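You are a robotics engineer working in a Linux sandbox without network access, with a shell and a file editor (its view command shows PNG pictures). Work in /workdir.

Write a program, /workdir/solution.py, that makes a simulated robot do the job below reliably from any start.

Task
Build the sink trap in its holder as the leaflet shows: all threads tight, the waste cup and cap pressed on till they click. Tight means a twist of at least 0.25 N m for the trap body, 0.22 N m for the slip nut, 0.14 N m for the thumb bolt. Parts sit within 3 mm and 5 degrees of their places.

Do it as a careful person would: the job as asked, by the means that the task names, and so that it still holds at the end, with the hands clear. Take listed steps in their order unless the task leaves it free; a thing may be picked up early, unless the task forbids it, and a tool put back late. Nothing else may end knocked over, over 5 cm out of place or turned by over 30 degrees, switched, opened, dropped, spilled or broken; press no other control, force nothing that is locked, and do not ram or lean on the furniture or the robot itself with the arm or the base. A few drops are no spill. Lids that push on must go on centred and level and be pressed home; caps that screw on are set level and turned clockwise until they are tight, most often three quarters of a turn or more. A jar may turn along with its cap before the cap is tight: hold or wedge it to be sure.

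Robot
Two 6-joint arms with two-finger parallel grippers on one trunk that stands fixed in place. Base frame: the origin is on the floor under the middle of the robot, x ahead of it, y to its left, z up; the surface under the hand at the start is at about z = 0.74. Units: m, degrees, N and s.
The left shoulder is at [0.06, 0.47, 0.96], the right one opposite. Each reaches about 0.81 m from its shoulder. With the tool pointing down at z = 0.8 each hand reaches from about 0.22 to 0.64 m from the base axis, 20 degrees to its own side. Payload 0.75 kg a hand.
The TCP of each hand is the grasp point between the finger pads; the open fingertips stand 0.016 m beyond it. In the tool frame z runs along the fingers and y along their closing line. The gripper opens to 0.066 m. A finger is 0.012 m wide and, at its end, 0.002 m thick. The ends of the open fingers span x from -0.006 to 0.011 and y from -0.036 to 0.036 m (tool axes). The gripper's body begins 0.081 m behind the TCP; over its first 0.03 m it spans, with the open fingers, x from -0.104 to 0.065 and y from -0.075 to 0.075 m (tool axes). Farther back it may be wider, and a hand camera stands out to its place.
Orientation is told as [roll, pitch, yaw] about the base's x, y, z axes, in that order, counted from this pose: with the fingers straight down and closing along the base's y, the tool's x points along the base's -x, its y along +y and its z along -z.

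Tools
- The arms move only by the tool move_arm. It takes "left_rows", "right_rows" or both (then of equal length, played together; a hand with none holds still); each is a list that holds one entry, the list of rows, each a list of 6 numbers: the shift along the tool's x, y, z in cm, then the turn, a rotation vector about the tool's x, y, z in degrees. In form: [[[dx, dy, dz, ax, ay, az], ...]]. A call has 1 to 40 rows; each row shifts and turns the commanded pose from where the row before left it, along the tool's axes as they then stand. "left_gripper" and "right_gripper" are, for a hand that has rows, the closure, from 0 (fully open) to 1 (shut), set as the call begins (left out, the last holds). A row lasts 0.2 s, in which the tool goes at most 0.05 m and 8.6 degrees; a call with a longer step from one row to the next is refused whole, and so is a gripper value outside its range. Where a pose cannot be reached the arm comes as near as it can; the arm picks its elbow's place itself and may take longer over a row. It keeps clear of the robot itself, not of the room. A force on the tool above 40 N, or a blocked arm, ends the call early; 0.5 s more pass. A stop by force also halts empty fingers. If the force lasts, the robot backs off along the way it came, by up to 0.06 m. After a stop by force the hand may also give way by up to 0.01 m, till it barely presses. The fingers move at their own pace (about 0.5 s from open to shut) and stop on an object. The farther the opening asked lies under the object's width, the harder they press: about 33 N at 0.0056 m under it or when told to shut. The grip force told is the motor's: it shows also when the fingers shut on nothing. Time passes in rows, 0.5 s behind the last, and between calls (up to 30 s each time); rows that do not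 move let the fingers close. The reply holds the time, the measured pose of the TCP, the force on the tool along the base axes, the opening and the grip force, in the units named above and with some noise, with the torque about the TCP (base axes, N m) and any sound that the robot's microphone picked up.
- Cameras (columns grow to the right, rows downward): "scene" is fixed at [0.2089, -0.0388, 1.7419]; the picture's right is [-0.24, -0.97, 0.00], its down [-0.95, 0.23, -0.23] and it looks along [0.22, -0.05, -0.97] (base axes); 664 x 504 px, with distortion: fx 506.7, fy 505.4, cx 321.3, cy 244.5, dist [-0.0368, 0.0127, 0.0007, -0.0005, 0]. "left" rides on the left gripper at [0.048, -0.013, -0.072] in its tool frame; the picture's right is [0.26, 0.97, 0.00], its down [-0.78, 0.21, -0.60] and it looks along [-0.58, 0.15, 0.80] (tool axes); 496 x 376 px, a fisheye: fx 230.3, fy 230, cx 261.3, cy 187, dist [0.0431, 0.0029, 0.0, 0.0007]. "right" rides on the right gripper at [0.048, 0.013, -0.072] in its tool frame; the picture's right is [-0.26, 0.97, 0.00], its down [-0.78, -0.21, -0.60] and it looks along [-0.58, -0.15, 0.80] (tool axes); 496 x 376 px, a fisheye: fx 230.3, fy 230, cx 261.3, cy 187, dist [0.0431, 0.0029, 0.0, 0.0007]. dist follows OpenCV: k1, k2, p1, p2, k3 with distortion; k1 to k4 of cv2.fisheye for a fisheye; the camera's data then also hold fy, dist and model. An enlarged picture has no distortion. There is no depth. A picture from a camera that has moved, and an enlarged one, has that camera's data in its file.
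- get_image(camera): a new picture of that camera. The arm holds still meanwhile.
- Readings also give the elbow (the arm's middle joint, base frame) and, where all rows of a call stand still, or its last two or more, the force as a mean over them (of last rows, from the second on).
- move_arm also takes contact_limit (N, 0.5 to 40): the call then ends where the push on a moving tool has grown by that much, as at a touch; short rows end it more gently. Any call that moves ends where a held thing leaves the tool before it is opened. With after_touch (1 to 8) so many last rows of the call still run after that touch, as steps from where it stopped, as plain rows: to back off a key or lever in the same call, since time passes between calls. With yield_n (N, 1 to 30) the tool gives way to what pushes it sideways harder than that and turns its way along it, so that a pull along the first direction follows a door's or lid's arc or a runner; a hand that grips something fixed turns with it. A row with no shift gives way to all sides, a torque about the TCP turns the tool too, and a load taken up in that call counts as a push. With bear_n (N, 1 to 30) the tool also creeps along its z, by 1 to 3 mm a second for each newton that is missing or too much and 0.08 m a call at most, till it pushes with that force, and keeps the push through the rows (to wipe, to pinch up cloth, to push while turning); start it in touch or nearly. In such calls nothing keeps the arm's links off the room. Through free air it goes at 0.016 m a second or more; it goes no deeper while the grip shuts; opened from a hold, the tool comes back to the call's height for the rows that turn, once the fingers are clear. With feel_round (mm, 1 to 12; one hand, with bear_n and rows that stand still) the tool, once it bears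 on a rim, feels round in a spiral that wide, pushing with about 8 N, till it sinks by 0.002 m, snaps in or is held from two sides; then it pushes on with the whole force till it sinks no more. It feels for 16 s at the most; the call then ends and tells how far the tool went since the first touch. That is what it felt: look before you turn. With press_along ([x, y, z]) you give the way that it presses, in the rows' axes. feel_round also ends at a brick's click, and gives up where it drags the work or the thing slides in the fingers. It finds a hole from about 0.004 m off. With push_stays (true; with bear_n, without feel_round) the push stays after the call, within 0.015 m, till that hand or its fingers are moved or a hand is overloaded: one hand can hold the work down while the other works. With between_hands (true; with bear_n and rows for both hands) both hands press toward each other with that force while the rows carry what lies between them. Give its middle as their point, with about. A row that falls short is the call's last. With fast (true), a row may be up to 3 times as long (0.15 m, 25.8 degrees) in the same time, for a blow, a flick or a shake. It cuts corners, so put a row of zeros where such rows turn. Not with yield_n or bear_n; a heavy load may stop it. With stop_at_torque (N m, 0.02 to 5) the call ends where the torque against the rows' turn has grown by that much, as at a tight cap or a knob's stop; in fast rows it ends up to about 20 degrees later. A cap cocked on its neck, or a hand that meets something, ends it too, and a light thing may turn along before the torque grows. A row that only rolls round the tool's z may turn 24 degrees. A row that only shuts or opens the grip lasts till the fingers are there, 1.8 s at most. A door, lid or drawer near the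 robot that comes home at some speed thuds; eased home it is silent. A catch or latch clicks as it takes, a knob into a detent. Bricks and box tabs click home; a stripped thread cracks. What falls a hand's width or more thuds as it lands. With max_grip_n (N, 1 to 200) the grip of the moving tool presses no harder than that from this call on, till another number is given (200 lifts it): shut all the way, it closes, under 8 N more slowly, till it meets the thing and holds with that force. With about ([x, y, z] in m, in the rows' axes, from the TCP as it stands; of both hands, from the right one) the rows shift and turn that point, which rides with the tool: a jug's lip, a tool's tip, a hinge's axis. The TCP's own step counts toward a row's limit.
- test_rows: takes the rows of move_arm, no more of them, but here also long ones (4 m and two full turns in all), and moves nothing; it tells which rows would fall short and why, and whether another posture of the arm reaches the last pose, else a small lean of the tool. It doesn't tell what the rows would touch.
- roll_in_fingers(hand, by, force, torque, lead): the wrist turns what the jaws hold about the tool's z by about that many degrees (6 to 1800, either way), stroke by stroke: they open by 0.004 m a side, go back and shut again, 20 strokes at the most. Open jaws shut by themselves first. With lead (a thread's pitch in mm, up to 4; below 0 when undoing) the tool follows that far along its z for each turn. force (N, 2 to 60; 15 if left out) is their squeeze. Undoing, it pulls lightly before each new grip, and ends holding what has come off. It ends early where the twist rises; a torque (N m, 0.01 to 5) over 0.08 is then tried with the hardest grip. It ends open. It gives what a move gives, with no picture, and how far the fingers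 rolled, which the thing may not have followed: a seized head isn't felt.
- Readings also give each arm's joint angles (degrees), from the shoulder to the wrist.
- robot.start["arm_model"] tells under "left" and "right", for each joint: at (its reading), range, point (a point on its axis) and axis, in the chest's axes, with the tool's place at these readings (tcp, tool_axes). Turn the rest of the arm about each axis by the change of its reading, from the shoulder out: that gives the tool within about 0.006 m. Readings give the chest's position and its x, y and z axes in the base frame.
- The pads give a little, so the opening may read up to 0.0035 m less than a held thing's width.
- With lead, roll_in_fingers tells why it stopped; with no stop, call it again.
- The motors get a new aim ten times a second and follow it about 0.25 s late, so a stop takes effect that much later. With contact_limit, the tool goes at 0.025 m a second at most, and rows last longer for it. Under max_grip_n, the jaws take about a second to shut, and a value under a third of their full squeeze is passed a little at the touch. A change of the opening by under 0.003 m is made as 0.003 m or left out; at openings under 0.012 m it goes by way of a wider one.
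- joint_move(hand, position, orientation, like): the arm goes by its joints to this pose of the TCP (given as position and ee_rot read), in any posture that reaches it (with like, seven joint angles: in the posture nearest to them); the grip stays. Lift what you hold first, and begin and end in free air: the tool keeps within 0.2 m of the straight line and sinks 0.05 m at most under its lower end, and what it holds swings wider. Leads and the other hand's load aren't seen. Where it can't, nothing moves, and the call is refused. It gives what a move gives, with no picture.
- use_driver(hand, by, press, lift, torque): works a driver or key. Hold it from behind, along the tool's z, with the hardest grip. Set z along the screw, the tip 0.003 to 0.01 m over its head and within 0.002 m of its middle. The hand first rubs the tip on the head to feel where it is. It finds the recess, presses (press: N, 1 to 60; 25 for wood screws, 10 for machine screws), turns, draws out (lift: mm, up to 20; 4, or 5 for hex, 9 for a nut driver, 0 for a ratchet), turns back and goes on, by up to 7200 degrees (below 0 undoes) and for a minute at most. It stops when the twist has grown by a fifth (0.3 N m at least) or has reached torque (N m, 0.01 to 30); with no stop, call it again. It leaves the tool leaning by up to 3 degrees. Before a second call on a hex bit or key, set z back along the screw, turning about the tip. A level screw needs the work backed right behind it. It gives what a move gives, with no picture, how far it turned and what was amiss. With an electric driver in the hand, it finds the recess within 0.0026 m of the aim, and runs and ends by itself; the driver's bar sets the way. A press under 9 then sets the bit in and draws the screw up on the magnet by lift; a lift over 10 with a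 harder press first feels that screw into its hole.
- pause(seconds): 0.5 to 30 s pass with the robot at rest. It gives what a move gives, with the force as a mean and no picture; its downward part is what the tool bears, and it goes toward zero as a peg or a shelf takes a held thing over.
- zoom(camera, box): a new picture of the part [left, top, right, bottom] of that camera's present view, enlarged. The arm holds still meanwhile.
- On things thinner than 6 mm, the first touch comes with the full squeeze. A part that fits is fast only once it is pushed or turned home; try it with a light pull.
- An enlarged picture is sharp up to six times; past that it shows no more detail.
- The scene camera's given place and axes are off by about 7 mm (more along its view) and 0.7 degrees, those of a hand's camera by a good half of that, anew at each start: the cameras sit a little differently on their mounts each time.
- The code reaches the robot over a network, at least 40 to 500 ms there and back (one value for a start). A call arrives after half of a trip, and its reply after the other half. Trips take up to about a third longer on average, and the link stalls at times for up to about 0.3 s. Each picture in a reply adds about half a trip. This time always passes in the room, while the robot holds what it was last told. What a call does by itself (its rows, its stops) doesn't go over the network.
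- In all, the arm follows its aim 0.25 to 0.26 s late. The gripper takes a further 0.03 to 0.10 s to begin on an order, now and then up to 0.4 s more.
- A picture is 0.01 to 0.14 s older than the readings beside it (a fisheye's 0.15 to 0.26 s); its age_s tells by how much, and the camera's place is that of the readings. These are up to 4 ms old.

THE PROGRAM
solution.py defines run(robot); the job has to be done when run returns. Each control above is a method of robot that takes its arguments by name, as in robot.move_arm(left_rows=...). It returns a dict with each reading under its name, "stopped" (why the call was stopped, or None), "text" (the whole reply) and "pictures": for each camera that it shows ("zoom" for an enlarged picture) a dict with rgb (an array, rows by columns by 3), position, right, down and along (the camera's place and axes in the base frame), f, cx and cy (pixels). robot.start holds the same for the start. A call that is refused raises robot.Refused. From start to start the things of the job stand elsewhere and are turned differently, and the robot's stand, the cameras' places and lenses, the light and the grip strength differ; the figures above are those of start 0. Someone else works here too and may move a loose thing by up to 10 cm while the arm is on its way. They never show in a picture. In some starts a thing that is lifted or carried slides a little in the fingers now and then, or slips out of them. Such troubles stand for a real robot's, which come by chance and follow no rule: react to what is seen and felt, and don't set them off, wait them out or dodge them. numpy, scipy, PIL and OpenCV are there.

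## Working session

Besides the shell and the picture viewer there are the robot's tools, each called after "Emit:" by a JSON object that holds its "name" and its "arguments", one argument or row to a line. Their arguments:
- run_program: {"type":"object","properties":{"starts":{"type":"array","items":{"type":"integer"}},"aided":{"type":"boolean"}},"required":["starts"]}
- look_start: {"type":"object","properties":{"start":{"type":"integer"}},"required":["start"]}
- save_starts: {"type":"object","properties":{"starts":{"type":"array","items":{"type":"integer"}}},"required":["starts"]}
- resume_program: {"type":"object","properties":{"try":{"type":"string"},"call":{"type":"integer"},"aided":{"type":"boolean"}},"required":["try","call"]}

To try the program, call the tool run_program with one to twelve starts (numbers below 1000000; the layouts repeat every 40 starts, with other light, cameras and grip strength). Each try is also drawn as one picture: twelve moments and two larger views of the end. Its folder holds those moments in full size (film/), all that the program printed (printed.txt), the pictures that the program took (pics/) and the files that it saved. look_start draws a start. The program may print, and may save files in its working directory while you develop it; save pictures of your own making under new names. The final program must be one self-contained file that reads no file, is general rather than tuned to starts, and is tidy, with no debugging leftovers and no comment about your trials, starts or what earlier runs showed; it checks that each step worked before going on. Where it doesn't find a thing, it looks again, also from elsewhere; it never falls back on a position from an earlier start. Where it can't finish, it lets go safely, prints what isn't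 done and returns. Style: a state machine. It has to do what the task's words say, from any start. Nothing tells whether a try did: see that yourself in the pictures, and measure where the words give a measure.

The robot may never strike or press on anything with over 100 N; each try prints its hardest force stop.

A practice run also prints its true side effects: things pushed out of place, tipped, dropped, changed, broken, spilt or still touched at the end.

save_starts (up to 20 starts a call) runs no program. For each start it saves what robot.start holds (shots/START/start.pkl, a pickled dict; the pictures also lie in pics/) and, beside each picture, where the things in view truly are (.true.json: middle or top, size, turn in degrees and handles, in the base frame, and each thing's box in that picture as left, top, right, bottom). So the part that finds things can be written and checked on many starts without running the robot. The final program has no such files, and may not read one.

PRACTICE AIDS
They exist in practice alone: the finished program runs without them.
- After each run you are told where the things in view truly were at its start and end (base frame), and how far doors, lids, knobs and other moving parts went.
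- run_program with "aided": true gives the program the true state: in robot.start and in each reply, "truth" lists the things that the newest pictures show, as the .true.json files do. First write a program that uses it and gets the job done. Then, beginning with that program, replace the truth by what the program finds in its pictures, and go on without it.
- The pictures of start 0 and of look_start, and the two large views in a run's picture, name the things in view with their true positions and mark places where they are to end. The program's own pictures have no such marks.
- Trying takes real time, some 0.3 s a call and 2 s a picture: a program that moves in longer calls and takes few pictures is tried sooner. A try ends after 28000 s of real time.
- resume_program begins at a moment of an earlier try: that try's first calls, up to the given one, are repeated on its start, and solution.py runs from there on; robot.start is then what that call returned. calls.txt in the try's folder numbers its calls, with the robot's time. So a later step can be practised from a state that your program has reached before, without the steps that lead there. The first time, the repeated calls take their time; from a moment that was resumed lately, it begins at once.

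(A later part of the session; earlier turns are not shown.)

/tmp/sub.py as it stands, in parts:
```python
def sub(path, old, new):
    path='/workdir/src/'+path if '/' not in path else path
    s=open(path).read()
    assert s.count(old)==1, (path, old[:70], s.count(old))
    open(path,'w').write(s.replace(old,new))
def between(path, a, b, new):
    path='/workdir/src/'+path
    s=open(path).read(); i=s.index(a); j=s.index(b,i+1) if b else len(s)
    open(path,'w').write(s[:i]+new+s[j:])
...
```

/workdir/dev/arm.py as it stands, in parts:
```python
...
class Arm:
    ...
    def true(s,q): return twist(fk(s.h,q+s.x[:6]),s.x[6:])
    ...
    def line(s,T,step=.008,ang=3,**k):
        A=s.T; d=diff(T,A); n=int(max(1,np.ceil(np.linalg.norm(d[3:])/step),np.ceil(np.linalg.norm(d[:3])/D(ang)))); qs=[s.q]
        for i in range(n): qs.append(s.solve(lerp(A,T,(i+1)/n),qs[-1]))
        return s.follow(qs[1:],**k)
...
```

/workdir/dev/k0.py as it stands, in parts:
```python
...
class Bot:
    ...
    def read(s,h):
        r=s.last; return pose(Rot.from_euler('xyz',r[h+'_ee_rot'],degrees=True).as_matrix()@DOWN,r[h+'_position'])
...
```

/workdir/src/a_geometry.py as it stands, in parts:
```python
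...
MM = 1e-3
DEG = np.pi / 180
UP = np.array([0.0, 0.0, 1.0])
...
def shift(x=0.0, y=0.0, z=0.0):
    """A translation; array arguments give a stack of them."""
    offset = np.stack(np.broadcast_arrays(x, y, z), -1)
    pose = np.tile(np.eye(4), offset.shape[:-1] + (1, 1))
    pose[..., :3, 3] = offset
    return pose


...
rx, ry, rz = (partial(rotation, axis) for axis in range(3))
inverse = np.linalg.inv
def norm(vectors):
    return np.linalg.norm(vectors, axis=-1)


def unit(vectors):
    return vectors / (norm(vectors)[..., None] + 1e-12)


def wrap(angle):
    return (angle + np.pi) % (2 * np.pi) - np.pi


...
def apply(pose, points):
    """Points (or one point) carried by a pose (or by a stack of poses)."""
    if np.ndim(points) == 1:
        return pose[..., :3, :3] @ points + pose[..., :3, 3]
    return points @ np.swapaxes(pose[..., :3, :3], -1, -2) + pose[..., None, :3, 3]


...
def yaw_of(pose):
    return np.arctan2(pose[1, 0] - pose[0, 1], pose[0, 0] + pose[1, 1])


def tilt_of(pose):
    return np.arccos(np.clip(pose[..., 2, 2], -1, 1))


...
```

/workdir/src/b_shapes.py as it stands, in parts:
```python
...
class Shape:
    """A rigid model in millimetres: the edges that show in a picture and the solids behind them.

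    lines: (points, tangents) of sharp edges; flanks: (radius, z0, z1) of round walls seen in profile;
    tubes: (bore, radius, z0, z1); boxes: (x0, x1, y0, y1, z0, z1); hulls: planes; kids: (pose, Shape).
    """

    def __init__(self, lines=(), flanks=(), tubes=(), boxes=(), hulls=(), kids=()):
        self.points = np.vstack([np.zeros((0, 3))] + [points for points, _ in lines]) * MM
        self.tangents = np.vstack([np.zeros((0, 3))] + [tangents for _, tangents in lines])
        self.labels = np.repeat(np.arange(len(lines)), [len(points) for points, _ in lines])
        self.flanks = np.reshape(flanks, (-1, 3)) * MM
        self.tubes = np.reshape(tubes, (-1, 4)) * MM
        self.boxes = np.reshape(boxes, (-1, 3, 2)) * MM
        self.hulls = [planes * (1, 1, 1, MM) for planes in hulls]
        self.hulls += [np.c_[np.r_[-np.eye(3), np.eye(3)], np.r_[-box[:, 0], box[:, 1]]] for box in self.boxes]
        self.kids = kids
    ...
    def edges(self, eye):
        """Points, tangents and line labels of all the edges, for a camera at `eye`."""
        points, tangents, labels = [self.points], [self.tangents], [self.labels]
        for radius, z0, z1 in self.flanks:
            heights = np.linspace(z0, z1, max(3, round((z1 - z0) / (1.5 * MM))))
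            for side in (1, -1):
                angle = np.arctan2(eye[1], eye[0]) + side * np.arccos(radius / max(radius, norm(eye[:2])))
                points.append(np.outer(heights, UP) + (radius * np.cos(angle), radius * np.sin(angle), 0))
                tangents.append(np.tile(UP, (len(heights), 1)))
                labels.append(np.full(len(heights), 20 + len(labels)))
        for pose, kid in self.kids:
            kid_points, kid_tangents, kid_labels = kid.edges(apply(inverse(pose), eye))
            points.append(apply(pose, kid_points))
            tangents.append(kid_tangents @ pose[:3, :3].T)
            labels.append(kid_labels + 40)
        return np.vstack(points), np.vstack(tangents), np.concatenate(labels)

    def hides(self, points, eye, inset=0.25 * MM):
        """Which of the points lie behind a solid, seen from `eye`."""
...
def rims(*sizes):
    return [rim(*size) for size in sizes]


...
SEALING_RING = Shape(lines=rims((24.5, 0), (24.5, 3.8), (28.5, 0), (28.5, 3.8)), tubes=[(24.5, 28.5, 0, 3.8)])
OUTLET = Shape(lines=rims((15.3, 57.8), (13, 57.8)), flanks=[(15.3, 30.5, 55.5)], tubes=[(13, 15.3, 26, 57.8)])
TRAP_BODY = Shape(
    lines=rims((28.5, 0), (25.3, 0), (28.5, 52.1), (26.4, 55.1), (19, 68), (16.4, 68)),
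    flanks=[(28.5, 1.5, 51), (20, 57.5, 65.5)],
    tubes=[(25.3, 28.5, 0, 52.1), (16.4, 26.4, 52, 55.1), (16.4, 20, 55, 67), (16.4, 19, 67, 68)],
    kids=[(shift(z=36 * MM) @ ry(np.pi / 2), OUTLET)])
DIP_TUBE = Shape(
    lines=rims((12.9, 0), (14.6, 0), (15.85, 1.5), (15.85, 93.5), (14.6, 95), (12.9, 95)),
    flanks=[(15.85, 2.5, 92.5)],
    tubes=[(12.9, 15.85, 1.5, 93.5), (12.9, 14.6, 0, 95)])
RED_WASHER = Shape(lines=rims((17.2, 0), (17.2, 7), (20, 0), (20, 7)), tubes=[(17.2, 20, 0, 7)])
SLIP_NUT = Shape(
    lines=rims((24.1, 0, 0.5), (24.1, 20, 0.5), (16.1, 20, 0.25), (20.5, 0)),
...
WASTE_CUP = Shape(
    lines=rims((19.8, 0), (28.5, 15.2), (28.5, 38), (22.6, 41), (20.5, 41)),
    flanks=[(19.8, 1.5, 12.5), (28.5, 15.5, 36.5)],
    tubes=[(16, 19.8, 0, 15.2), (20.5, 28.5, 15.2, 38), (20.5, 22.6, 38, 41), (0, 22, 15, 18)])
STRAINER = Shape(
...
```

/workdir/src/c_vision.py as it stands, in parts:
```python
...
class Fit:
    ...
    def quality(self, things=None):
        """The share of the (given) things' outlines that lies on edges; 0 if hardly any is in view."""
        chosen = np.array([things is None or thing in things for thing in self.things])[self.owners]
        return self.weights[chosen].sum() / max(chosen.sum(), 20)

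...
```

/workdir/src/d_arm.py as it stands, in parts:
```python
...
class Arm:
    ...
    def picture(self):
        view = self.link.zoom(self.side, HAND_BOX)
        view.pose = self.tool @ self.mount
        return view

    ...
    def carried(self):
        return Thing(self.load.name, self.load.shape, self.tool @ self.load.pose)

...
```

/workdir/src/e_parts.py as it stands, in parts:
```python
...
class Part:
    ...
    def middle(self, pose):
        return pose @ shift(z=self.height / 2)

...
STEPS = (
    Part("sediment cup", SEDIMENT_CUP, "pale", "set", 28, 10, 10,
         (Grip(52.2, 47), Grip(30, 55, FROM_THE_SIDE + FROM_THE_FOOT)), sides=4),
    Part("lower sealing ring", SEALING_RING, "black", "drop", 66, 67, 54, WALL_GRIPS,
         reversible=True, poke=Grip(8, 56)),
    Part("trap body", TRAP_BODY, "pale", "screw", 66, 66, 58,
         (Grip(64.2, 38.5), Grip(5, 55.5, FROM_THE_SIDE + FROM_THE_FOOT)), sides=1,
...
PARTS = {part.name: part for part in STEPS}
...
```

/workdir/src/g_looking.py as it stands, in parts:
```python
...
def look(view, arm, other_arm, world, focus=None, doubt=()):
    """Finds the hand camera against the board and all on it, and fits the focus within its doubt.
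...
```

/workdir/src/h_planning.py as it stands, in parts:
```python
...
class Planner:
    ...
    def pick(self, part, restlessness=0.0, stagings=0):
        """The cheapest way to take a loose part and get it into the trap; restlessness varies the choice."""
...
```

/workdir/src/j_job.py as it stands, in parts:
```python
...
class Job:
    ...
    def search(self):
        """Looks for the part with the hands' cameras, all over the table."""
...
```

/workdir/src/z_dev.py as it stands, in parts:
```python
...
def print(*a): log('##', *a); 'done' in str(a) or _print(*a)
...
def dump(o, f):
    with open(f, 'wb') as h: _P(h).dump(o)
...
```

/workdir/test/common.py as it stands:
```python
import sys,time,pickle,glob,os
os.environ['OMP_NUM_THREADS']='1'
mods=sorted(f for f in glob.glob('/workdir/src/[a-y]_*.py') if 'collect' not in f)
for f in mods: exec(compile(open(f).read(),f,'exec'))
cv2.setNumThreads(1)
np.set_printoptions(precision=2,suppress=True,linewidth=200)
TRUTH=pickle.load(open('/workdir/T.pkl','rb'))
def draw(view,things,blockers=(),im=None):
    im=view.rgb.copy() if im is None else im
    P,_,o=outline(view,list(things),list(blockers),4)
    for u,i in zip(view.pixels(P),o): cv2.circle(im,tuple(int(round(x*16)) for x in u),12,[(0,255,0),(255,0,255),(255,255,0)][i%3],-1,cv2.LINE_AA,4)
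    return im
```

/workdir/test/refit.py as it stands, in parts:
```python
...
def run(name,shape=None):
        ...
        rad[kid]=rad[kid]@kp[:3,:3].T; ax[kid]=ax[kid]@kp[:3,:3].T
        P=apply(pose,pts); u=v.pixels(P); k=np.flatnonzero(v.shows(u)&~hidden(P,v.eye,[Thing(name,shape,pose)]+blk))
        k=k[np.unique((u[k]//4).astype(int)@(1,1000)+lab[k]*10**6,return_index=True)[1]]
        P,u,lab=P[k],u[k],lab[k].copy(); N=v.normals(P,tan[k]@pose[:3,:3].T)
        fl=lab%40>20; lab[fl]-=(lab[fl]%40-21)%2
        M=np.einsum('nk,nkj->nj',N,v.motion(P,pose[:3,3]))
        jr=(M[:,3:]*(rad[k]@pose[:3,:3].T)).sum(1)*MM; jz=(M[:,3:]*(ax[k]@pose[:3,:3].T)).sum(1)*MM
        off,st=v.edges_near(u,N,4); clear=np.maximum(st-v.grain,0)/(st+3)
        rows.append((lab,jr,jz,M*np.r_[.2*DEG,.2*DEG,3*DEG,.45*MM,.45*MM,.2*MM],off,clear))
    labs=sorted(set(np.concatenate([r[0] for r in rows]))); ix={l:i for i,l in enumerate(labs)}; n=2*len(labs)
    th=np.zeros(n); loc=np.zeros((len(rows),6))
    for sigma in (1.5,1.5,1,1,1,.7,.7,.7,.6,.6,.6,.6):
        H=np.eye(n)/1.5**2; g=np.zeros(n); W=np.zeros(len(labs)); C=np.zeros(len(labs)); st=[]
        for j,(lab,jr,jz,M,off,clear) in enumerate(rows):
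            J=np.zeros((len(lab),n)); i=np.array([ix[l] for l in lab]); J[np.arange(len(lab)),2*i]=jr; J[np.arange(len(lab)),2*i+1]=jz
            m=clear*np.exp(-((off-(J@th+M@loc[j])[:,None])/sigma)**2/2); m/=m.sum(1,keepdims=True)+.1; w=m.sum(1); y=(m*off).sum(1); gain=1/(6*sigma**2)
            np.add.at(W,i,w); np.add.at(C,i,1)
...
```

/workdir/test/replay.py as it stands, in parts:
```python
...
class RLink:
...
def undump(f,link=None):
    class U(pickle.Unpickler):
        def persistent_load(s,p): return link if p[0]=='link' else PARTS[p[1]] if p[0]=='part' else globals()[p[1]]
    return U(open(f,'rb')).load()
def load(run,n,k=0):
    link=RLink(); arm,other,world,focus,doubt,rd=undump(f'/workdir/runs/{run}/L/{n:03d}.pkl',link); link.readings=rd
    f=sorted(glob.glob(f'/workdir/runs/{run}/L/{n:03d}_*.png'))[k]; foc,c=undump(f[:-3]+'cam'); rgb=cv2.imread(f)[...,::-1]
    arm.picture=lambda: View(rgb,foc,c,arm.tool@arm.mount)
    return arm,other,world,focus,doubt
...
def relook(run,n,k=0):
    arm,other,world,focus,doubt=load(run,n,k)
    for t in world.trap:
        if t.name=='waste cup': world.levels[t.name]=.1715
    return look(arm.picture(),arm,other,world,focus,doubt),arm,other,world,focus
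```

View /tmp/m.png

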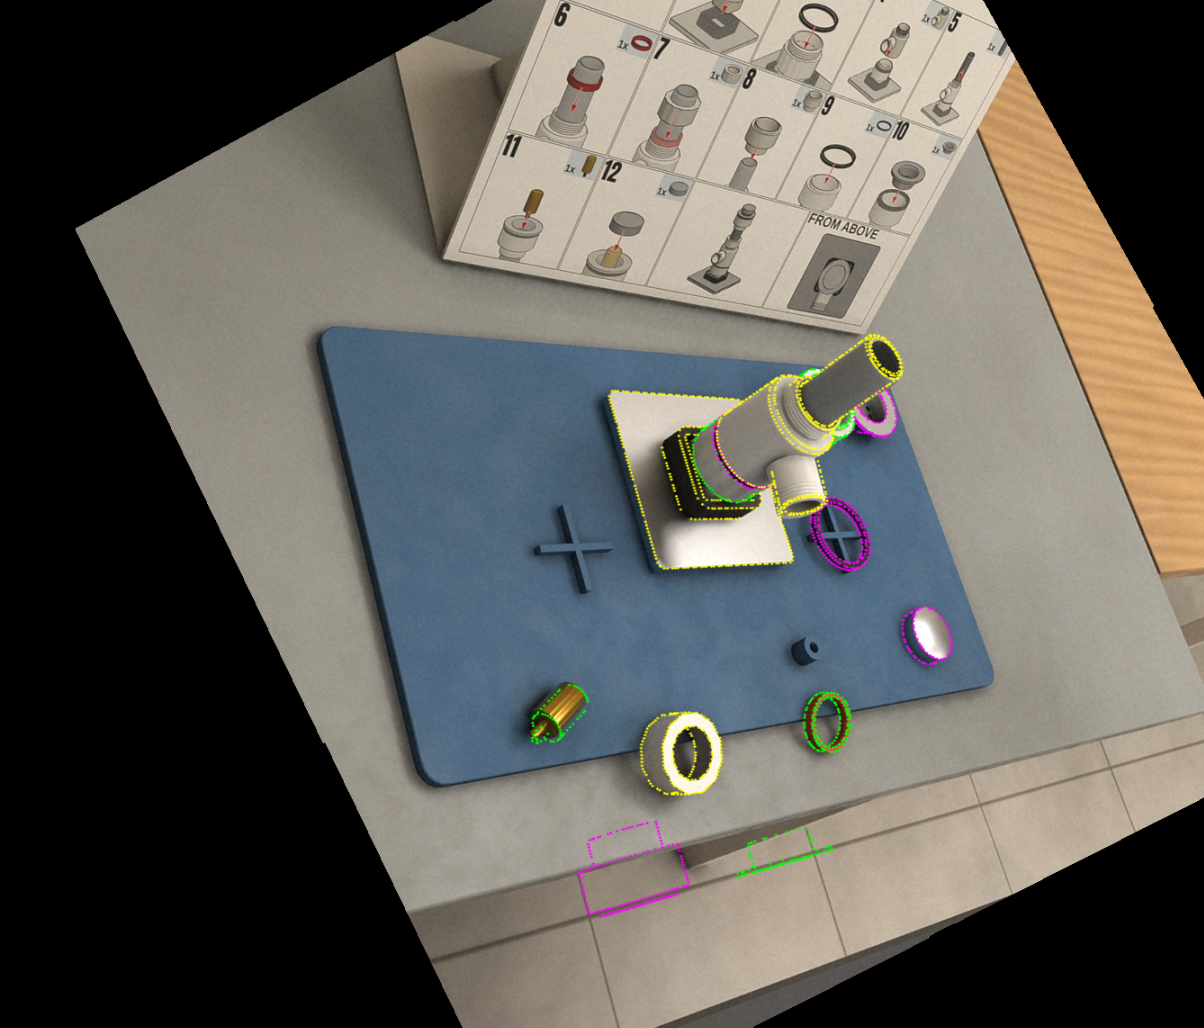

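```bash
cd /workdir && grep -B16 -A3 "fingers closed to 0" runs/036_start14/out.txt | cut -c1-170; echo ....; grep -B14 -A6 "fingers closed to 55" runs/036_start25/out.txt | cut -c1-170; for s in 2 14 31 1 6 18 25 27 36; do echo $s $(grep "^##" runs/036_start$s/out.txt | grep -v ": done" | cut -c1-70| tr '\n' '|') $(tail -1 runs/036_start$s/out.txt); done
```

```text
## thumb bolt: done
plan [waste cap] call 743 t1496.3 real 4688 cpu 138
  pick right 28 cost 0.2 at [ 366.1 -391.4  750.5] tilt 8 
take [waste cap] call 743 t1496.3 real 4688 cpu 138
    travel#744 l 1 to[  9.  -9. 106.  -2.  73.  10.] off[ 0.  -0.  -0.1 -0.1  0.2  0. ]
    travel#745 r 1 to[  -9.    9.  134.   46.   44. -131.] off[ 0.1  0.1 -0.3  0.5 -0.1 -0.1]
  look124 r q0.85 st0.85 d0.2° [-1.3  0.1  0. ] focus0.75 [-0.8 -1.8 -0.5] 14° err[ 0.2 -4.9  4.8] tilt 10/15 0.5s
    glide#747 z30.8 [ 1.1 -0.  -2.4] 0.2° F[ 0.7 -0.5 -0.8]
  look125 r q0.84 st0.84 d0.2° [-0.2 -0.4  1. ] focus0.68 [ 0.2 -0.7 -1.2] 2° err[ 0.5 -5.9  3.6] tilt 12/15 0.5s
    glide#749 z15.8 [ 0.4  0.1 -3.2] 0.6° F[-0.8 -0.9 -1.7]
    glide#750 z18.6 [-0.3  0.1 -0.4] 0.1° F[-0.4  0.6 -1.1]
    glide#751 z7.1 [-1.7  0.2 -2.8] 0.7° F[ 1.1 -0.5 -1.5]
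    glide#752 z10.8 [ 1.3 -0.3  0.9] 0.3° F[ 0.7 -0.2 -0.4]
    glide#753 z8.5 [-0.4 -0.2 -1.4] 0.2° F[-1.   0.2 -1.1]
    squeeze#754 w0.0 gf25.6
    glide#756 z61.0 [ 0.6 -0.8  0.4] 0.3° F[-1.6  0.5  0.1]
## waste cap: the fingers closed to 0 mm on it
recover [waste cap] call 756 t1529.5 real 4711 cpu 140
survey [waste cap] call 756 t1529.5 real 4711 cpu 140
    travel#757 r 1 to[ -9.  -9. 106.   2.  73. -10.] off[-0.2 -0.5  0.2 -0.  -0.   0.1]
....
  pick right 44 cost 1.0 at [ 574.6    9.5  747.9] tilt 0 
take [sediment cup] call 21 t58.6 real 186 cpu 42
    travel#22 r 1 to[ 35.  46.  69.  43.  29. -55.] off[ 0.   0.1  0.3 -0.2 -0.3  0. ]
  look3 r q0.79 st0.83 d0.7° [-3.   1.1 -1.9] focus0.77 [-0.2 -0.3  0.8] 2° err[-0.1 -0.3  0.7] tilt 0/0 0.5s
    glide#24 z69.9 [-2.5 -0.9 -3. ] 0.4° F[ 0.3  0.2  0.8]
  look4 r q0.77 st0.88 d0.1° [ 0.4 -0.2 -0.3] focus0.73 [-0.1  0.4 -0.3] 2° err[-0.1  0.2  0.4] tilt 0/0 0.4s
    glide#26 z61.5 [-1.6 -1.2  0.2] 0.2° F[-2.1 -2.2 -0.2]
    glide#27 z61.2 [-1.2 -0.1 -0.1] 0.5° F[-0.1 -1.3  0.3]
    glide#28 z48.8 [-0.  -2.7 -3.9] 0.6° F[-4.6 -2.7  0.3]
    glide#29 z50.1 [ 0.4 -0.7 -2.5] 0.1° F[ 3.9  2.8 -0.7]
    glide#30 z48.9 [-0.9 -1.2 -3.8] 0.6° F[ 1.  -0.1 -1.5]
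    glide#31 z47.3 [-1.4 -1.4 -5.3] 0.4° F[-1.6 -1.1 -0.3]
    squeeze#32 w54.8 gf29.1
    glide#34 z85.3 [-1.  -2.2 -8.8] 0.8° F[-0.3 -0.2 -0.9]
## sediment cup: the fingers closed to 55 mm on it
recover [sediment cup] call 34 t84.2 real 235 cpu 43
survey [sediment cup] call 34 t84.2 real 235 cpu 43
    travel#35 r 1 to[ -9.  -9. 106.   2.  73. -10.] off[-0.1 -0.6 -0.1  0.1  0.3  0.2]
    sediment cup err[-0.2 -0.7 -0.1] tilt 0/0
    lower sealing ring err[-0.  -0.1  0.4] tilt 0/0
    trap body err[ 0.3 -0.5  0.4] tilt 113/113
2 ## The sink trap is built.| END 1722.8 real 5051
14 ## waste cap: the fingers closed to 0 mm on it|## The sink trap is built.| END 1588.4 real 4779
31 ## The sink trap is built.| END 1379.2 real 4459
1 ## dip tube: it is not seen to sit right|## The sink trap is built.| END 1685.0 real 5008
6 ## slip nut: it is not where it was|## The sink trap is built.| END 1412.9 real 4541
18 ## The sink trap is built.| END 1641.4 real 4929
25 ## sediment cup: the fingers closed to 55 mm on it|## The sink trap is built.| END 1496.4 real 4716
27 ## thumb bolt: the right arm was stopped: stopped in row 3 (right hand|## The sink trap is built.| END 1490.8 real 4706
36 ## The sink trap is built.| END 1696.9 real 4825
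```

```bash
cd /workdir && cat test/twists.py; for p in body nut bolt; do python3 test/twists.py 036 $p | cut -c1-230; done
```

```text
import sys,re,glob,numpy as np
run,part=sys.argv[1:3]
for d in sorted(glob.glob(f'/workdir/runs/{run}_start*')):
    L=open(d+'/out.txt',errors='ignore').read().split('\n'); on=False; out=[]
    for l in L:
        if l.startswith('screw ['): on=part in l; dry=None; 
        elif re.match(r'[a-z_]+ \[',l): on=False
        if not on: continue
        if 'sweep' in l: n=int(float(re.search(r'span (\d+)',l)[1])/7-1e-9)+1; out.append('|| '+l.split('sweep')[1][:9])
        if 'stroke#' in l:
            m=re.search(r'turned (\d+) Mz (.*) truth (\S+)',l); v=[x.split('@') for x in m[2].split()]
            if dry is None:
                k=len(v)-1 if len(v)-1 in(n,n+1) else n; dry=[int(x[0]) for x in v[:k]]; v=v[k:]
            if len(v)==1 and not (out and '@' in out[-1]): out.append(str(int(v[0][0])-dry[-1])); continue
            out.append('['+' '.join(str(int(x[0])-f) for x,f in zip(v,dry))+f']@{m[3][:-2]}/{m[1]}')
    print(d[-7:],' '.join(out))
_start1 ||  left 44  2 4 1 1 4 4 4 3 0 -3 6 [5 4 1 3 4 1 2 4 9 8 1 19 15]@-94/1115 [43]@-96/1122
start10 
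start14 ||  right 28 9 7 7 4 7 3 5 4 [3 5 0 2 5 4 -1 2 6 5 6 2 2 11 26 48]@-95/1102
start18 ||  right 28 4 2 1 -1 2 5 2 3 3 3 3 [1 4 4 4 9 7 1 3 6 30 48]@-88/1101
start19 
_start2 ||  left 44  7 -6 3 -3 0 -1 -2 3 0 1 -2 2 2 2 [-12 0 1 7 5 4 1 4 2 0]@-58/1085 [4 0 2 39]@-83/1113
start21 ||  left 44  1 0 1 1 -4 3 -1 -2 5 -1 2 [6 0 4 4 -2 4 -1 14 6 31 66]@-98/1101
start25 ||  right 28 2 5 3 2 4 4 5 -2 [2 7 -1 4 -1 6 8 3 12 3 4 9 6 14 34 56]@-101/1102
start27 ||  right 28 6 3 3 3 4 -1 4 4 [6 6 0 -3 5 11 5 6 5 4 5 1 11 19 47]@-99/1095
start31 ||  right 28 2 -2 5 1 3 2 -1 1 -1 [10 7 8 7 1 6 12 5 8 22 48]@-98/1101
start36 ||  right 28 5 4 3 5 4 2 7 2 [0 9 2 3 3 -4 9 5 6 2 6 3 9 9 33 56]@-92/1102
_start6 ||  right 28 2 4 2 2 4 4 2 1 [8 1 3 3 4 6 0 1 2 5 -2 8 4 6 32 57]@-88/1102
_start1 ||  right 36 7 3 2 6 2 4 7 6 7 -1 1 [0 9 4 1 5 2 6 5 1 24 39]@-93/1101
start10 
start14 ||  right 28 -1 2 2 0 -3 3 2 -6 [7 4 3 4 7 6 3 2 4 13 8 8 12 31 42]@-19/1095
start18 ||  right 36 6 8 7 5 6 4 9 6 6 7 [4 2 5 1 3 8 3 0 -1 2 1 4 15 37]@-51/1128
start19 
_start2 ||  right 44 3 1 1 0 2 2 4 0 1 1 0 1 3 [8 25 40]@-94/1095
start21 ||  right 36 2 2 3 3 2 -3 -2 0 1 -1 0 [5 3 4 6 5 6 5 10 34]@119/1087
start25 ||  right 28 2 7 5 2 2 2 6 4 [3 3 3 7 5 4 4 5 3 6 0 3 16 30 47]@117/1095
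start27 ||  right 28 0 6 2 5 3 6 7 6 [3 5 -1 6 7 3 2 5 5 5 0 7 13 26 26 55]@8/1102
start31 ||  right 36 3 4 5 6 8 7 4 6 [-1 4 4 6 1 5 -1 1 4 5 5 3 2 9 24 42]@-19/1102
start36 ||  right 28 6 6 4 6 7 3 7 6 [2 1 2 5 4 7 -1 5 2 4 5 5 11 6 32 34]@150/1102
_start6 ||  right 28 4 6 5 3 6 5 11 6 [0 1 4 4 10 5 4 5 1 3 4 4 11 32 44]@89/1095
_start1 ||  right 44 3 0 3 4 1 1 0 -2 1 1 3 -1 1 -1 3 2 1 -1 5 2 -1 -1 2 [-1 0 1 -3 7 2 7 3 -3 -2]@-40/1715 [6 -4 7 0 7 7 17 11 13 14]@-106/1785 [19 13 24 9 5 19 21 19]@-125/1841
start10 
start14 ||  right 36 3 2 4 5 4 0 4 0 4 7 4 4 4 1 0 0 3 3 6 1 6 1 3 [3 2 2 7 3 3 0 3 6 6]@-71/1715 [9 -2 9 12 16 14 12 17 24 9]@-126/1785 [1 20 15 18 15 19 19 7 22]@-132/1848
start18 ||  right 44 9 [-2 1 10 1 10 4 5 0 0 5 1 7]@63/195 [-6]@-16/275 [-7]@-95/355 [-9]@-174/435 [-8]@107/515 [-6]@28/595 [-6]@-51/675 [-5]@-130/755 [0 0 10 4 2 1 7 2 7 7 -3 11]@150/835 [-4 -7 9 4 12 3 1 3 2 6 1 8]@71/915 [-4]@-
start19 
_start2 ||  right 44 4 1 5 1 4 2 -1 4 -3 2 0 0 -1 2 -1 2 4 3 3 3 5 0 3 5 1 1 -2 0 [0 4 3 3 8 8 10 8 13]@-59/1754 [10 17 13 9 16 18 13 15 6]@-85/1814 [12 2 8 10 16 6 15 17 3]@-87/1874 [20 12 13 12 19 7 16]@-89/1921
start21 
start25 ||  right 44 -1 3 6 3 1 5 3 5 5 7 1 5 2 5 3 2 [0 -1 0 5 1 5 -3 2 2 4 3 4 8 10 9]@-102/1735 [11 11 14 23 23 19]@-140/1775
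start27 ||  right 36 8 9 [-2 7 0 -2 2 6 0 1 3 1 0 1 4 1 4 2 7 4]@-144/395 [-6]@96/515 [-1]@-25/635 [0 3 -1 -2 5 4 3 3 5 4 1 6 2 6 1 4 6 8]@-144/755 [5]@97/875 [-1 3 -2 -3 3 5 3 -2 7 5 2 2 -3 4 1 3 7 4]@-24/995 [-3]@-143/1115 [-5]@
start31 ||  right 36 1 -3 -2 2 -2 2 -1 -1 -2 1 3 0 5 2 2 1 -1 0 [10 2 1 -3 0 -5 3 -1 1 0 4 7 11]@-124/1745 [12 19 17 15 21 10 14 13 18]@-163/1807
start36 ||  right 36 2 4 5 2 4 6 4 1 3 4 2 1 3 1 1 1 [5 1 5 5 6 1 -3 5 1 1 3 2 2 -4 6]@37/1735 [2 5 4 6 10 1 15 17 11 12 19 18 18 8 21]@-30/1835 [12 8 13 14 18 12 10 18 13 16 12 17 15]@-34/1922
_start6 ||  right 44 -4 2 0 1 0 0 2 -4 -1 0 -2 1 1 2 1 -3 [-2 -3 3 4 -1 -1 -2 0 -3 1 8 10 13 19 10]@-107/1735 [13 9 20 13 25 23]@-134/1775
```

```bash
cd /workdir && cat > test/outlet.py <<'EOF'
import sys,re,glob,pickle,numpy as np
T=pickle.load(open('/workdir/T.pkl','rb'))
for d in sorted(glob.glob(f'/workdir/runs/{sys.argv[1]}_start*')):
    s=int(d.split('start')[1]); on=False; ys=[]
    for l in open(d+'/out.txt',errors='ignore'):
        if re.match(r'[a-z_]+ \[',l): on='trap body' in l
        if on and 'stroke#' in l:
            m=re.search(r'turned (\d+) Mz (.*) truth (\S+) (\S+)',l); ys.append((int(m[1]),float(m[3]),m[4]))
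    if len(ys)>3:
        h=T[s%40]['trap holder']['yaw']; un=[ys[0][1]]
        for a,b in zip(ys,ys[1:]): un.append(un[-1]-((a[1]-b[1])%360))
        print(s,'holder',h,'cup',T[s%40]['sediment cup']['yaw'],'first',ys[0],'end',ys[-1],'rel end %.0f'%((ys[-1][1]+90-h+180)%360-180),'rel first %.0f'%((ys[0][1]+35+90-h+180)%360-180),'true turn',un[0]-un[-1]+35)
EOF
python3 test/outlet.py 036; python3 test/outlet.py 034; ls runs/036_start14; python3 -c "
import json;print(json.load(open('/workdir/shots/14/pics/000_scene.true.json')))" 2>/dev/null | cut -c1-1500
```

```text
1 holder -90.0 cup -90.0 first (35, -124.0, '0.847') end (1122, -96.0, '0.84') rel end 84 rel first 91 true turn 1087.0
14 holder -90.0 cup -90.0 first (35, -123.0, '0.847') end (1102, -95.0, '0.84') rel end 85 rel first 92 true turn 1087.0
18 holder -90.0 cup 77.0 first (35, -115.0, '0.848') end (1101, -88.0, '0.84') rel end 92 rel first 100 true turn 1088.0
19 holder -90.0 cup -90.0 first (35, -116.0, '0.847') end (35, -119.0, '0.863') rel end 61 rel first 99 true turn 758.0
2 holder -90.0 cup -90.0 first (35, -112.0, '0.847') end (1113, -83.0, '0.84') rel end 97 rel first 103 true turn 1086.0
21 holder -90.0 cup -90.0 first (35, -121.0, '0.847') end (1101, -98.0, '0.84') rel end 82 rel first 94 true turn 1092.0
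25 holder -90.0 cup 167.0 first (35, -127.0, '0.847') end (1102, -101.0, '0.84') rel end 79 rel first 88 true turn 1089.0
27 holder -90.0 cup -90.0 first (35, -124.0, '0.847') end (1095, -99.0, '0.84') rel end 81 rel first 91 true turn 1090.0
31 holder -90.0 cup 94.0 first (35, -125.0, '0.847') end (1101, -98.0, '0.84') rel end 82 rel first 90 true turn 1088.0
36 holder -90.0 cup -90.0 first (35, -117.0, '0.847') end (1102, -92.0, '0.84') rel end 88 rel first 98 true turn 1090.0
6 holder -90.0 cup 6.0 first (35, -114.0, '0.847') end (1102, -88.0, '0.84') rel end 92 rel first 101 true turn 1089.0
0 holder -90.0 cup -90.0 first (35, -122.0, '0.847') end (1102, -96.0, '0.84') rel end 84 rel first 93 true turn 1089.0
14 holder -90.0 cup -90.0 first (35, -115.0, '0.847') end (1095, -88.0, '0.84') rel end 92 rel first 100 true turn 1088.0
15 holder -90.0 cup -90.0 first (35, -117.0, '0.848') end (1088, -90.0, '0.84') rel end 90 rel first 98 true turn 1088.0
19 holder -90.0 cup -90.0 first (35, -125.0, '0.847') end (1102, -96.0, '0.84') rel end 84 rel first 90 true turn 1086.0
2 holder -90.0 cup -90.0 first (35, -114.0, '0.847') end (1055, -88.0, '0.84') rel end 92 rel first 101 true turn 1089.0
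26 holder -90.0 cup 176.0 first (35, -116.0, '0.847') end (1087, -88.0, '0.84') rel end 92 rel first 99 true turn 1087.0
3 holder -90.0 cup -90.0 first (35, -113.0, '0.848') end (1073, -87.0, '0.84') rel end 93 rel first 102 true turn 1089.0
33 holder -90.0 cup -99.0 first (35, -116.0, '0.848') end (1115, -89.0, '0.84') rel end 91 rel first 99 true turn 1088.0
4 holder -90.0 cup -90.0 first (35, -114.0, '0.847') end (1115, -88.0, '0.84') rel end 92 rel first 101 true turn 1089.0
5 holder -90.0 cup -90.0 first (28, 160.0, '0.848') end (1080, 171.0, '0.84') rel end -9 rel first 15 true turn 1104.0
9 holder -90.0 cup -90.0 first (35, -121.0, '0.847') end (1102, -92.0, '0.84') rel end 88 rel first 94 true turn 1086.0
L
calls.txt
film
film.png
out.txt
pics
printed.txt
solution.py
{'time_s': 0.0, 'things': [{'name': 'sediment cup', 'centre': [0.553, 0.01, 0.776], 'size': [0.056, 0.056, 0.056], 'yaw': -90.0, 'tilt': 0, 'foot_top_z': [0.748, 0.804], 'box': [343, 178, 374, 206]}, {'name': 'sealing ring', 'centre': [0.458, 0.01, 0.757], 'size': [0.056, 0.056, 0.004], 'yaw': -90.0, 'tilt': 0, 'foot_top_z': [0.755, 0.759], 'box': [305, 212, 334, 239]}, {'name': 'dip tube', 'centre': [0.357, 0.217, 0.756], 'size': [0.031, 0.031, 0.095], 'yaw': 179.0, 'tilt': 90, 'foot_top_z': [0.735, 0.776], 'box': [199, 156, 237, 200]}, {'name': 'red washer', 'centre': [0.407, 0.09, 0.751], 'size': [0.039, 0.039, 0.007], 'yaw': -84.0, 'tilt': 0, 'foot_top_z': [0.748, 0.755], 'box': [269, 207, 285, 221]}, {'name': 'sealing ring', 'centre': [0.458, -0.24, 0.757], 'size': [0.056, 0.056, 0.004], 'yaw': -90.0, 'tilt': 0, 'foot_top_z': [0.755, 0.759], 'box': [386, 310, 418, 342]}, {'name': 'waste strainer', 'centre': [0.57, -0.366, 0.756], 'size': [0.059, 0.059, 0.017], 'yaw': -33.0, 'tilt': 0, 'foot_top_z':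 [0.748, 0.765], 'box': [478, 327, 511, 360]}, {'name': 'trap body', 'centre': [0.562, 0.137, 0.776], 'size': [0.056, 0.086, 0.068], 'yaw': 127.0, 'tilt': 90, 'foot_top_z': [0.748, 0.804], 'box': [308, 128, 346, 170]}, {'name': 'slip nut', 'centre': [0.361, -0.237, 0.758], 'size': [0.048, 0.048, 0.02], 'yaw': 75.0, 'tilt': 0, 'foot_top_z': [0.748, 0.768], 'box': [345, 342, 373, 371]}, {'name': 'waste cup', 'centre': [0.553, -0.24, 0.768], 'size': [0.056, 0.056, 0.041], 'yaw': -
```

```bash
cd /workdir && cat > test/outlet2.py <<'EOF'
exec(open('/workdir/test/replay.py').read())
import re
for d in sorted(glob.glob('/workdir/runs/036_start*')):
    run=d.split('/')[-1]; L=open(d+'/out.txt').read().split('\n'); on=False; pick=None; loads=[]
    for i,l in enumerate(L):
        if re.match(r'[a-z_]+ \[',l): on='trap body' in l
        if not on: continue
        if l.startswith('  pick'): pick=l; loads=[]
        if l.startswith('   load'): loads.append(int(l.split()[0][4:]))
        if 'stroke#' in l:
            tr=float(re.search(r'truth (\S+)',l)[1]); link=RLink(); arm,other,world,_,_,rd=undump(f'{d}/L/{loads[-1]:03d}l.pkl',link); link.readings=rd
            h=inverse(arm.load.pose); cam=(h@arm.mount)[:3,3]
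            n=int(next(x for x in L[i:] if x.startswith('  look')).split()[0][4:])
            fit,a2,o2,w2,focus=relook(run,n)
            print(run,pick[7:22],f'cam bearing {np.degrees(np.arctan2(cam[1],cam[0])):.0f} believed {yaw_of(arm.carried().pose)/DEG%360:.1f} truth+35 {(tr-90+35)%360:.0f} seen after+35 {(yaw_of(focus.pose)/DEG+35)%360:.1f} holder {yaw_of(world.holder.pose)/DEG:.1f}',loads, [x.split('°')[0].split()[-1] for x in L[i-3:i] if 'glide' in x])
            break
EOF
python3 test/outlet2.py
```

```text
036_start1 right 44 cost 1 cam bearing 75 believed 187.3 truth+35 181 seen after+35 188.3 holder -0.3 [29, 30, 31, 32] ['0.2']
036_start14 right 44 cost 0 cam bearing 78 believed 187.1 truth+35 182 seen after+35 187.3 holder -0.4 [30, 31, 32, 33] ['0.2']
036_start18 left 36 cost 0. cam bearing -38 believed 188.0 truth+35 190 seen after+35 188.8 holder 0.7 [24, 25, 26, 27, 28, 29] ['0.2', '0.4']
036_start19 right 36 cost 0 cam bearing -12 believed 186.8 truth+35 189 seen after+35 187.9 holder -0.3 [25, 26, 27, 28] ['0.2']
036_start2 left 44 cost 1. cam bearing -49 believed 187.7 truth+35 193 seen after+35 189.5 holder 0.3 [20, 21, 22, 23, 24, 25] ['0.5', '0.1']
036_start21 right 60f cost  cam bearing 98 believed 187.1 truth+35 184 seen after+35 186.5 holder -0.6 [27, 28, 29, 30] ['0.6', '0.7']
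036_start25 right 52 cost 1 cam bearing 90 believed 187.1 truth+35 178 seen after+35 181.9 holder -0.3 [26, 27, 28, 29] ['0.2', '0.3']
036_start27 right 52 cost 0 cam bearing 81 believed 187.5 truth+35 181 seen after+35 188.2 holder -0.1 [25, 26, 27, 28] ['0.2']
036_start31 right 52 cost 0 cam bearing 75 believed 187.6 truth+35 180 seen after+35 187.2 holder 0.1 [24, 25, 26, 27] ['0.2']
036_start36 right 28 cost 0 cam bearing 1 believed 187.9 truth+35 188 seen after+35 188.4 holder 0.4 [24, 25, 26, 27] ['0.3']
036_start6 left 36 cost 1. cam bearing -46 believed 188.2 truth+35 191 seen after+35 188.3 holder 0.6 [25, 26, 27, 28, 29] ['0.2', '0.3']
```

```bash
cd /workdir && cat test/sub.py && cat > /tmp/e.py <<'EOF'
exec(open('/workdir/test/sub.py').read())
sub(B,'''    lines=rims((28.5, 0), (25.3, 0), (28.5, 52.1), (26.4, 55.1), (19, 68), (16.4, 68)),
    flanks=[(28.5, 1.5, 51), (20, 57.5, 65.5)],
    tubes=[(25.3, 28.5, 0, 52.1), (16.4, 26.4, 52, 55.1), (16.4, 20, 55, 67), (16.4, 19, 67, 68)],''',
'''    lines=rims((28.5, 0.5), (25.3, 0), (28.5, 52), (26.5, 55.2), (19.7, 68.5), (17.4, 68.5)),
    flanks=[(28.45, 1.5, 51), (19.8, 57.5, 66.5)],
    tubes=[(25.3, 28.5, 0, 52), (16.4, 26.5, 52, 55.2), (17.4, 19.8, 55, 68.5)],''')
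sub(B,"OUTLET = Shape(lines=rims((15.3, 57.8), (13, 57.8)), flanks=[(15.3, 30.5, 55.5)], tubes=[(13, 15.3, 26, 57.8)])",
"OUTLET = Shape(lines=rims((15.4, 58), (12.8, 58)), flanks=[(15.75, 30.5, 55.5)], tubes=[(12.8, 15.5, 26, 58)])")
EOF
python3 /tmp/e.py; cat > /tmp/fy.py <<'EOF'
exec(open('/workdir/test/replay.py').read())
import re
R=pickle.load(open('/workdir/intrap.pkl','rb'))
for r in R:
    if r['name']=='trap body' and 'fixed' not in r:
        on=False; y=None
        for l in open(f"/workdir/runs/{r['run']}/out.txt"):
            if re.match(r'[a-z_]+ \[',l): on='trap body' in l
            if on and 'stroke#' in l: y=float(re.search(r'truth (\S+)',l)[1])
            if l.startswith(f"  look{r['n']} "): break
        mid=apply(r['pose'],np.array([.0147,0,0])); r['pose']=shift(*mid)@rz((y-90)*DEG)@shift(-.0147); r['fixed']=1
pickle.dump(R,open('/workdir/intrap.pkl','wb'))
EOF
python3 /tmp/fy.py; sed -i 's/3\*DEG,.45\*MM/(.6 if name=="trap body" else 3)*DEG,.45*MM/' test/refit.py; python3 test/refit.py "trap body"
```

```text
def sub(path, old, new):
    path='/workdir/src/'+path if '/' not in path else path
    s=open(path).read()
    assert s.count(old)==1, (path, old[:70], s.count(old))
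    open(path,'w').write(s.replace(old,new))
def between(path, a, b, new):
    path='/workdir/src/'+path
    s=open(path).read(); i=s.index(a); j=s.index(b,i+1) if b else len(s)
    open(path,'w').write(s[:i]+new+s[j:])
A,B,C,D,E,F,G,H,I,J,Z='a_geometry.py b_shapes.py c_vision.py d_arm.py e_parts.py f_seeing.py g_looking.py h_planning.py i_hands.py j_job.py z_dev.py'.split()
trap body 48 mean local [-0.14 -0.08 -0.04  0.19  0.16 -0.19]
    0 rim r28.50 z0.50                 dr -0.12±0.07 dz +1.41±0.28 w 0.85 n 15
    2 rim r28.50 z52.00                dr -0.07±0.03 dz +0.59±0.09 w 0.80 n 47
    3 rim r26.50 z55.20                dr -0.04±0.03 dz +0.80±0.09 w 0.73 n 46
    4 rim r19.70 z68.50                dr -0.04±0.03 dz +1.04±0.08 w 0.85 n 39
    5 rim r17.40 z68.50                dr -0.04±0.03 dz +1.11±0.09 w 0.87 n 33
   21 flank [28.45  1.5  51.  ]        dr -0.15±0.03 dz -0.00±1.50 w 0.80 n 21
   23 flank [19.8 57.5 66.5]           dr -0.18±0.05 dz -0.00±1.50 w 0.80 n 8
   40 rim r15.40 z58.00                dr -0.13±0.06 dz -0.21±0.05 w 0.74 n 21
   41 rim r12.80 z58.00                dr -0.37±0.07 dz -0.22±0.05 w 0.73 n 16
   61 flank [15.75 30.5  55.5 ]        dr +0.00±0.03 dz +0.00±1.50 w 0.76 n 23
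```

```bash
cd /workdir && cat > /tmp/e.py <<'EOF'
exec(open('/workdir/test/sub.py').read())
sub(B,'''    lines=rims((28.5, 0.5), (25.3, 0), (28.5, 52), (26.5, 55.2), (19.7, 68.5), (17.4, 68.5)),
    flanks=[(28.45, 1.5, 51), (19.8, 57.5, 66.5)],
    tubes=[(25.3, 28.5, 0, 52), (16.4, 26.5, 52, 55.2), (17.4, 19.8, 55, 68.5)],''',
'''    lines=rims((28.4, 0.8), (25.3, 0), (28.4, 51.8), (26.5, 55.2), (19.7, 68.7), (17.4, 68.7)),
    flanks=[(28.35, 1.5, 51), (19.7, 57.5, 66.5)],
    tubes=[(25.3, 28.4, 0, 51.8), (16.4, 26.5, 51.7, 55.2), (17.4, 19.7, 55, 68.7)],''')
sub(B,"OUTLET = Shape(lines=rims((15.4, 58), (12.8, 58)), flanks=[(15.75, 30.5, 55.5)], tubes=[(12.8, 15.5, 26, 58)])",
"OUTLET = Shape(lines=rims((15.3, 57.8), (12.5, 57.8)), flanks=[(15.75, 30.5, 55.5)], tubes=[(12.5, 15.4, 26, 57.8)])")
sub(E,'"screw", 66, 66, 58,','"screw", 66, 66, 58.5,')
between(B,'DIP_TUBE = Shape(','RED_WASHER','''DIP_TUBE = Shape(
    lines=rims((12.8, 0), (14.4, 0), (14.4, 95), (12.8, 95)),
    soft_lines=rims((15.85, 1.5), (15.85, 93.5)),
    flanks=[(15.9, 2.5, 92.5)],
    tubes=[(12.8, 15.85, 1.5, 93.5), (12.8, 14.4, 0, 95)])
''')
sub(B,"(28.5, 38), (22.6, 41), (20.5, 41)),","(28.4, 38), (22.4, 40.4), (21.2, 41)),")
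sub(B,"(20.5, 28.5, 15.2, 38), (20.5, 22.6, 38, 41),","(21.2, 28.5, 15.2, 38), (21.2, 22.4, 38, 41),")
sub(B,'''    lines: (points, tangents) of sharp edges; flanks: (radius, z0, z1) of round walls seen in profile;
    tubes: (bore, radius, z0, z1); boxes: (x0, x1, y0, y1, z0, z1); hulls: planes; kids: (pose, Shape).
    """

    def __init__(self, lines=(), flanks=(), tubes=(), boxes=(), hulls=(), kids=()):
''','''    lines: (points, tangents) of sharp edges; soft_lines: of those that show only against the background;
    flanks: (radius, z0, z1) of round walls seen in profile; tubes: (bore, radius, z0, z1);
    boxes: (x0, x1, y0, y1, z0, z1); hulls: planes; kids: (pose, Shape).
    """

    def __init__(self, lines=(), soft_lines=(), flanks=(), tubes=(), boxes=(), hulls=(), kids=()):
        self.soft_lines = [(points * MM, tangents) for points, tangents in soft_lines]
''')
sub(B,'''        for pose, kid in self.kids:
            kid_points,''','''        for line, along in self.soft_lines:
            clear = ~self.hides(line, 2 * line - eye)
            points.append(line[clear])
            tangents.append(along[clear])
            labels.append(np.full(clear.sum(), 20 + len(labels)))
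        for pose, kid in self.kids:
            kid_points,''')
EOF
python3 /tmp/e.py; grep -n "def hides" -A16 src/b_shapes.py | head -20; cat test/loads.py
```

```text
104:    def hides(self, points, eye, inset=0.25 * MM):
105-        """Which of the points lie behind a solid, seen from `eye`."""
106-        rays = eye - points + 1e-9
107-        bore, radius, z0, z1 = self.tubes.T[:, :, None]
108-        ends = np.sort([(z0 + inset - points[:, 2]) / rays[:, 2], (z1 - inset - points[:, 2]) / rays[:, 2]], 0)
109-        enter, leave = np.maximum(ends[0], 0), np.minimum(ends[1], 1)
110-        a, b, c = ((u[:, :2] * v[:, :2]).sum(1) for u, v in ((rays, rays), (rays, points), (points, points)))
111-        nearest, first, last = ((a * t + 2 * b) * t + c for t in (np.clip(-b / a, enter, leave), enter, leave))
112-        hidden = ((enter < leave) & (nearest < (radius - inset) ** 2)
113-                  & (np.maximum(first, last) > (bore + inset) ** 2)).any(0)
114-        for planes in self.hulls:
115-            slope = planes[:, :3] @ rays.T + 1e-12
116-            cross = (planes[:, 3:] - inset - planes[:, :3] @ points.T) / slope
117-            hidden |= np.where(slope < 0, cross, 0).max(0, initial=0) < np.where(slope > 0, cross, 1).min(0, initial=1)
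118-        for pose, kid in self.kids:
119-            hidden |= kid.hides(apply(inverse(pose), points), apply(inverse(pose), eye), inset)
120-        return hidden
exec(open('/workdir/test/b9.py').read().split("if __name__")[0])
import re,multiprocessing as mp
def chains(run):
    out=[];last=None
    for l in open(f'/workdir/runs/{run}/out.txt',errors='ignore'):
        if l.startswith('take ['): last=None
        m=re.match(r'\s+load(\d+) q(\S+) w\S+ \[(.*?)\] \[(.*?)\] err\[(.*?)\] tilt (\d+)/(\d+)',l)
        if not m: continue
        n=int(m[1]); f=lambda s:np.array(re.findall(r'-?\d+\.?\d*',s),float)
        if last is None: last=[]; out.append(last)
        last.append((n,np.r_[f(m[3])*DEG,f(m[4])*MM],f(m[5])*MM,int(m[7])))
    return out
def work(a):
    run,ch,variant=a; pose=None; res=[]; fn=VAR[variant]
    for n,d,err,tt in ch:
        v,arm,w=loadl(run,n); p=PARTS[arm.load.name]; mid=np.array([.0147*(p.sides==1),0,p.height/2])
        true=apply(arm.tool@twisted(arm.load.pose,d),mid)-w.board.pose[:3,:3]@err
        if pose is not None: arm.load.pose=pose
        q=fn(v,arm,w); pose=arm.load.pose
        e=(apply(arm.carried().pose,mid)-true)/MM
        res.append((run,n,p.name,q,norm(e[:2]),e[2],tilt_of(arm.carried().pose)/DEG,tt))
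    return res
VAR={'old':fit_load}
if os.path.exists('/tmp/var.py'): exec(open('/tmp/var.py').read())
if __name__=='__main__':
    runs=[os.path.basename(d) for r in sys.argv[1].split(',') for d in sorted(glob.glob(f'/workdir/runs/{r}_start*')) if not d.endswith('034_start2')]
    for variant in sys.argv[2:]:
        with mp.Pool(4) as P: R=[r for c in P.map(work,[(run,ch,variant) for run in runs for ch in chains(run)],1) for r in c]
        pickle.dump(R,open(f'/tmp/loads_{variant}.pkl','wb')); print(variant)
        for p in STEPS:
            X=np.array([r[3:] for r in R if r[2]==p.name and r[7]<20])
            print(f'  {p.name:20s} n{len(X):3d} q {X[:,0].mean():.2f}/{X[:,0].min():.2f} xy rms {np.sqrt((X[:,1]**2).mean()):.2f} max {X[:,1].max():.1f} z {X[:,2].mean():.1f}±{X[:,2].std():.1f} max {abs(X[:,2]).max():.1f}')
```

```bash
cd /workdir && cat > test/sits2.py <<'EOF'
exec(open('/workdir/test/replay.py').read())
import collections, multiprocessing as mp
R=[r for r in pickle.load(open('/workdir/intrap.pkl','rb')) if len(sys.argv)<2 or r['name'] in sys.argv[1:]]
def one(r):
    arm,other,world,focus,doubt=load(r['run'],r['n']); p=PARTS[r['name']]
    if 'trap body' in world.levels: world.levels['trap body']+=.0005
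    focus=world.trap[-1]
    try: fit=look(arm.picture(),arm,other,world,focus,(2,1,2))
    except Setback: return
    true=r['pose']@shift(z=.0005*(p.sides==1))
    top=apply(focus.pose,UP*p.height)-apply(true,UP*p.height); ray=unit(p.middle(true)[:3,3]-fit.view.eye)
    e=(p.middle(focus.pose)-p.middle(true))[:3,3]
    return r['name'],fit.quality([focus]),e@ray*1e3,norm(top[:2])*1e3,top[2]*1e3,tilt_of(focus.pose)/DEG,wrap(yaw_of(focus.pose)-yaw_of(true))/DEG
with mp.Pool(2) as P: X=[x for x in P.imap(one,R,4) if x]
for p in STEPS:
    a=np.array([x[1:] for x in X if x[0]==p.name])
    if len(a): print(f'{p.name:20s} n{len(a)} q {a[:,0].mean():.2f}/{a[:,0].min():.2f} depth {a[:,1].mean():.2f}±{a[:,1].std():.2f} top xy {a[:,2].mean():.2f} max {a[:,2].max():.1f} z {a[:,3].mean():.2f}±{a[:,3].std():.2f} tilt {a[:,4].mean():.1f} max {a[:,4].max():.1f} yaw {a[:,5].mean():.1f}±{a[:,5].std():.1f}')
EOF
time python3 test/sits2.py "trap body" "dip tube" "waste cup" "upper sealing ring" "waste strainer"
```

```text
trap body            n48 q 0.81/0.68 depth -0.55±0.70 top xy 0.82 max 2.5 z 0.42±0.56 tilt 0.3 max 2.4 yaw -0.5±2.0
dip tube             n56 q 0.81/0.69 depth -0.81±0.54 top xy 0.77 max 1.9 z 0.48±0.47 tilt 0.8 max 2.4 yaw 0.1±2.3
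waste cup            n37 q 0.80/0.69 depth -0.16±0.50 top xy 0.61 max 1.5 z 0.25±0.37 tilt 0.3 max 0.8 yaw 0.9±2.0
upper sealing ring   n27 q 0.77/0.62 depth 0.34±0.77 top xy 0.82 max 1.6 z 0.04±0.65 tilt 1.2 max 2.9 yaw -0.4±0.9
waste strainer       n24 q 0.79/0.65 depth -0.55±0.54 top xy 0.60 max 1.6 z 0.62±0.28 tilt 0.3 max 0.7 yaw -0.0±0.4
real	0m47.431s
user	1m31.966s
sys	0m1.009s
```

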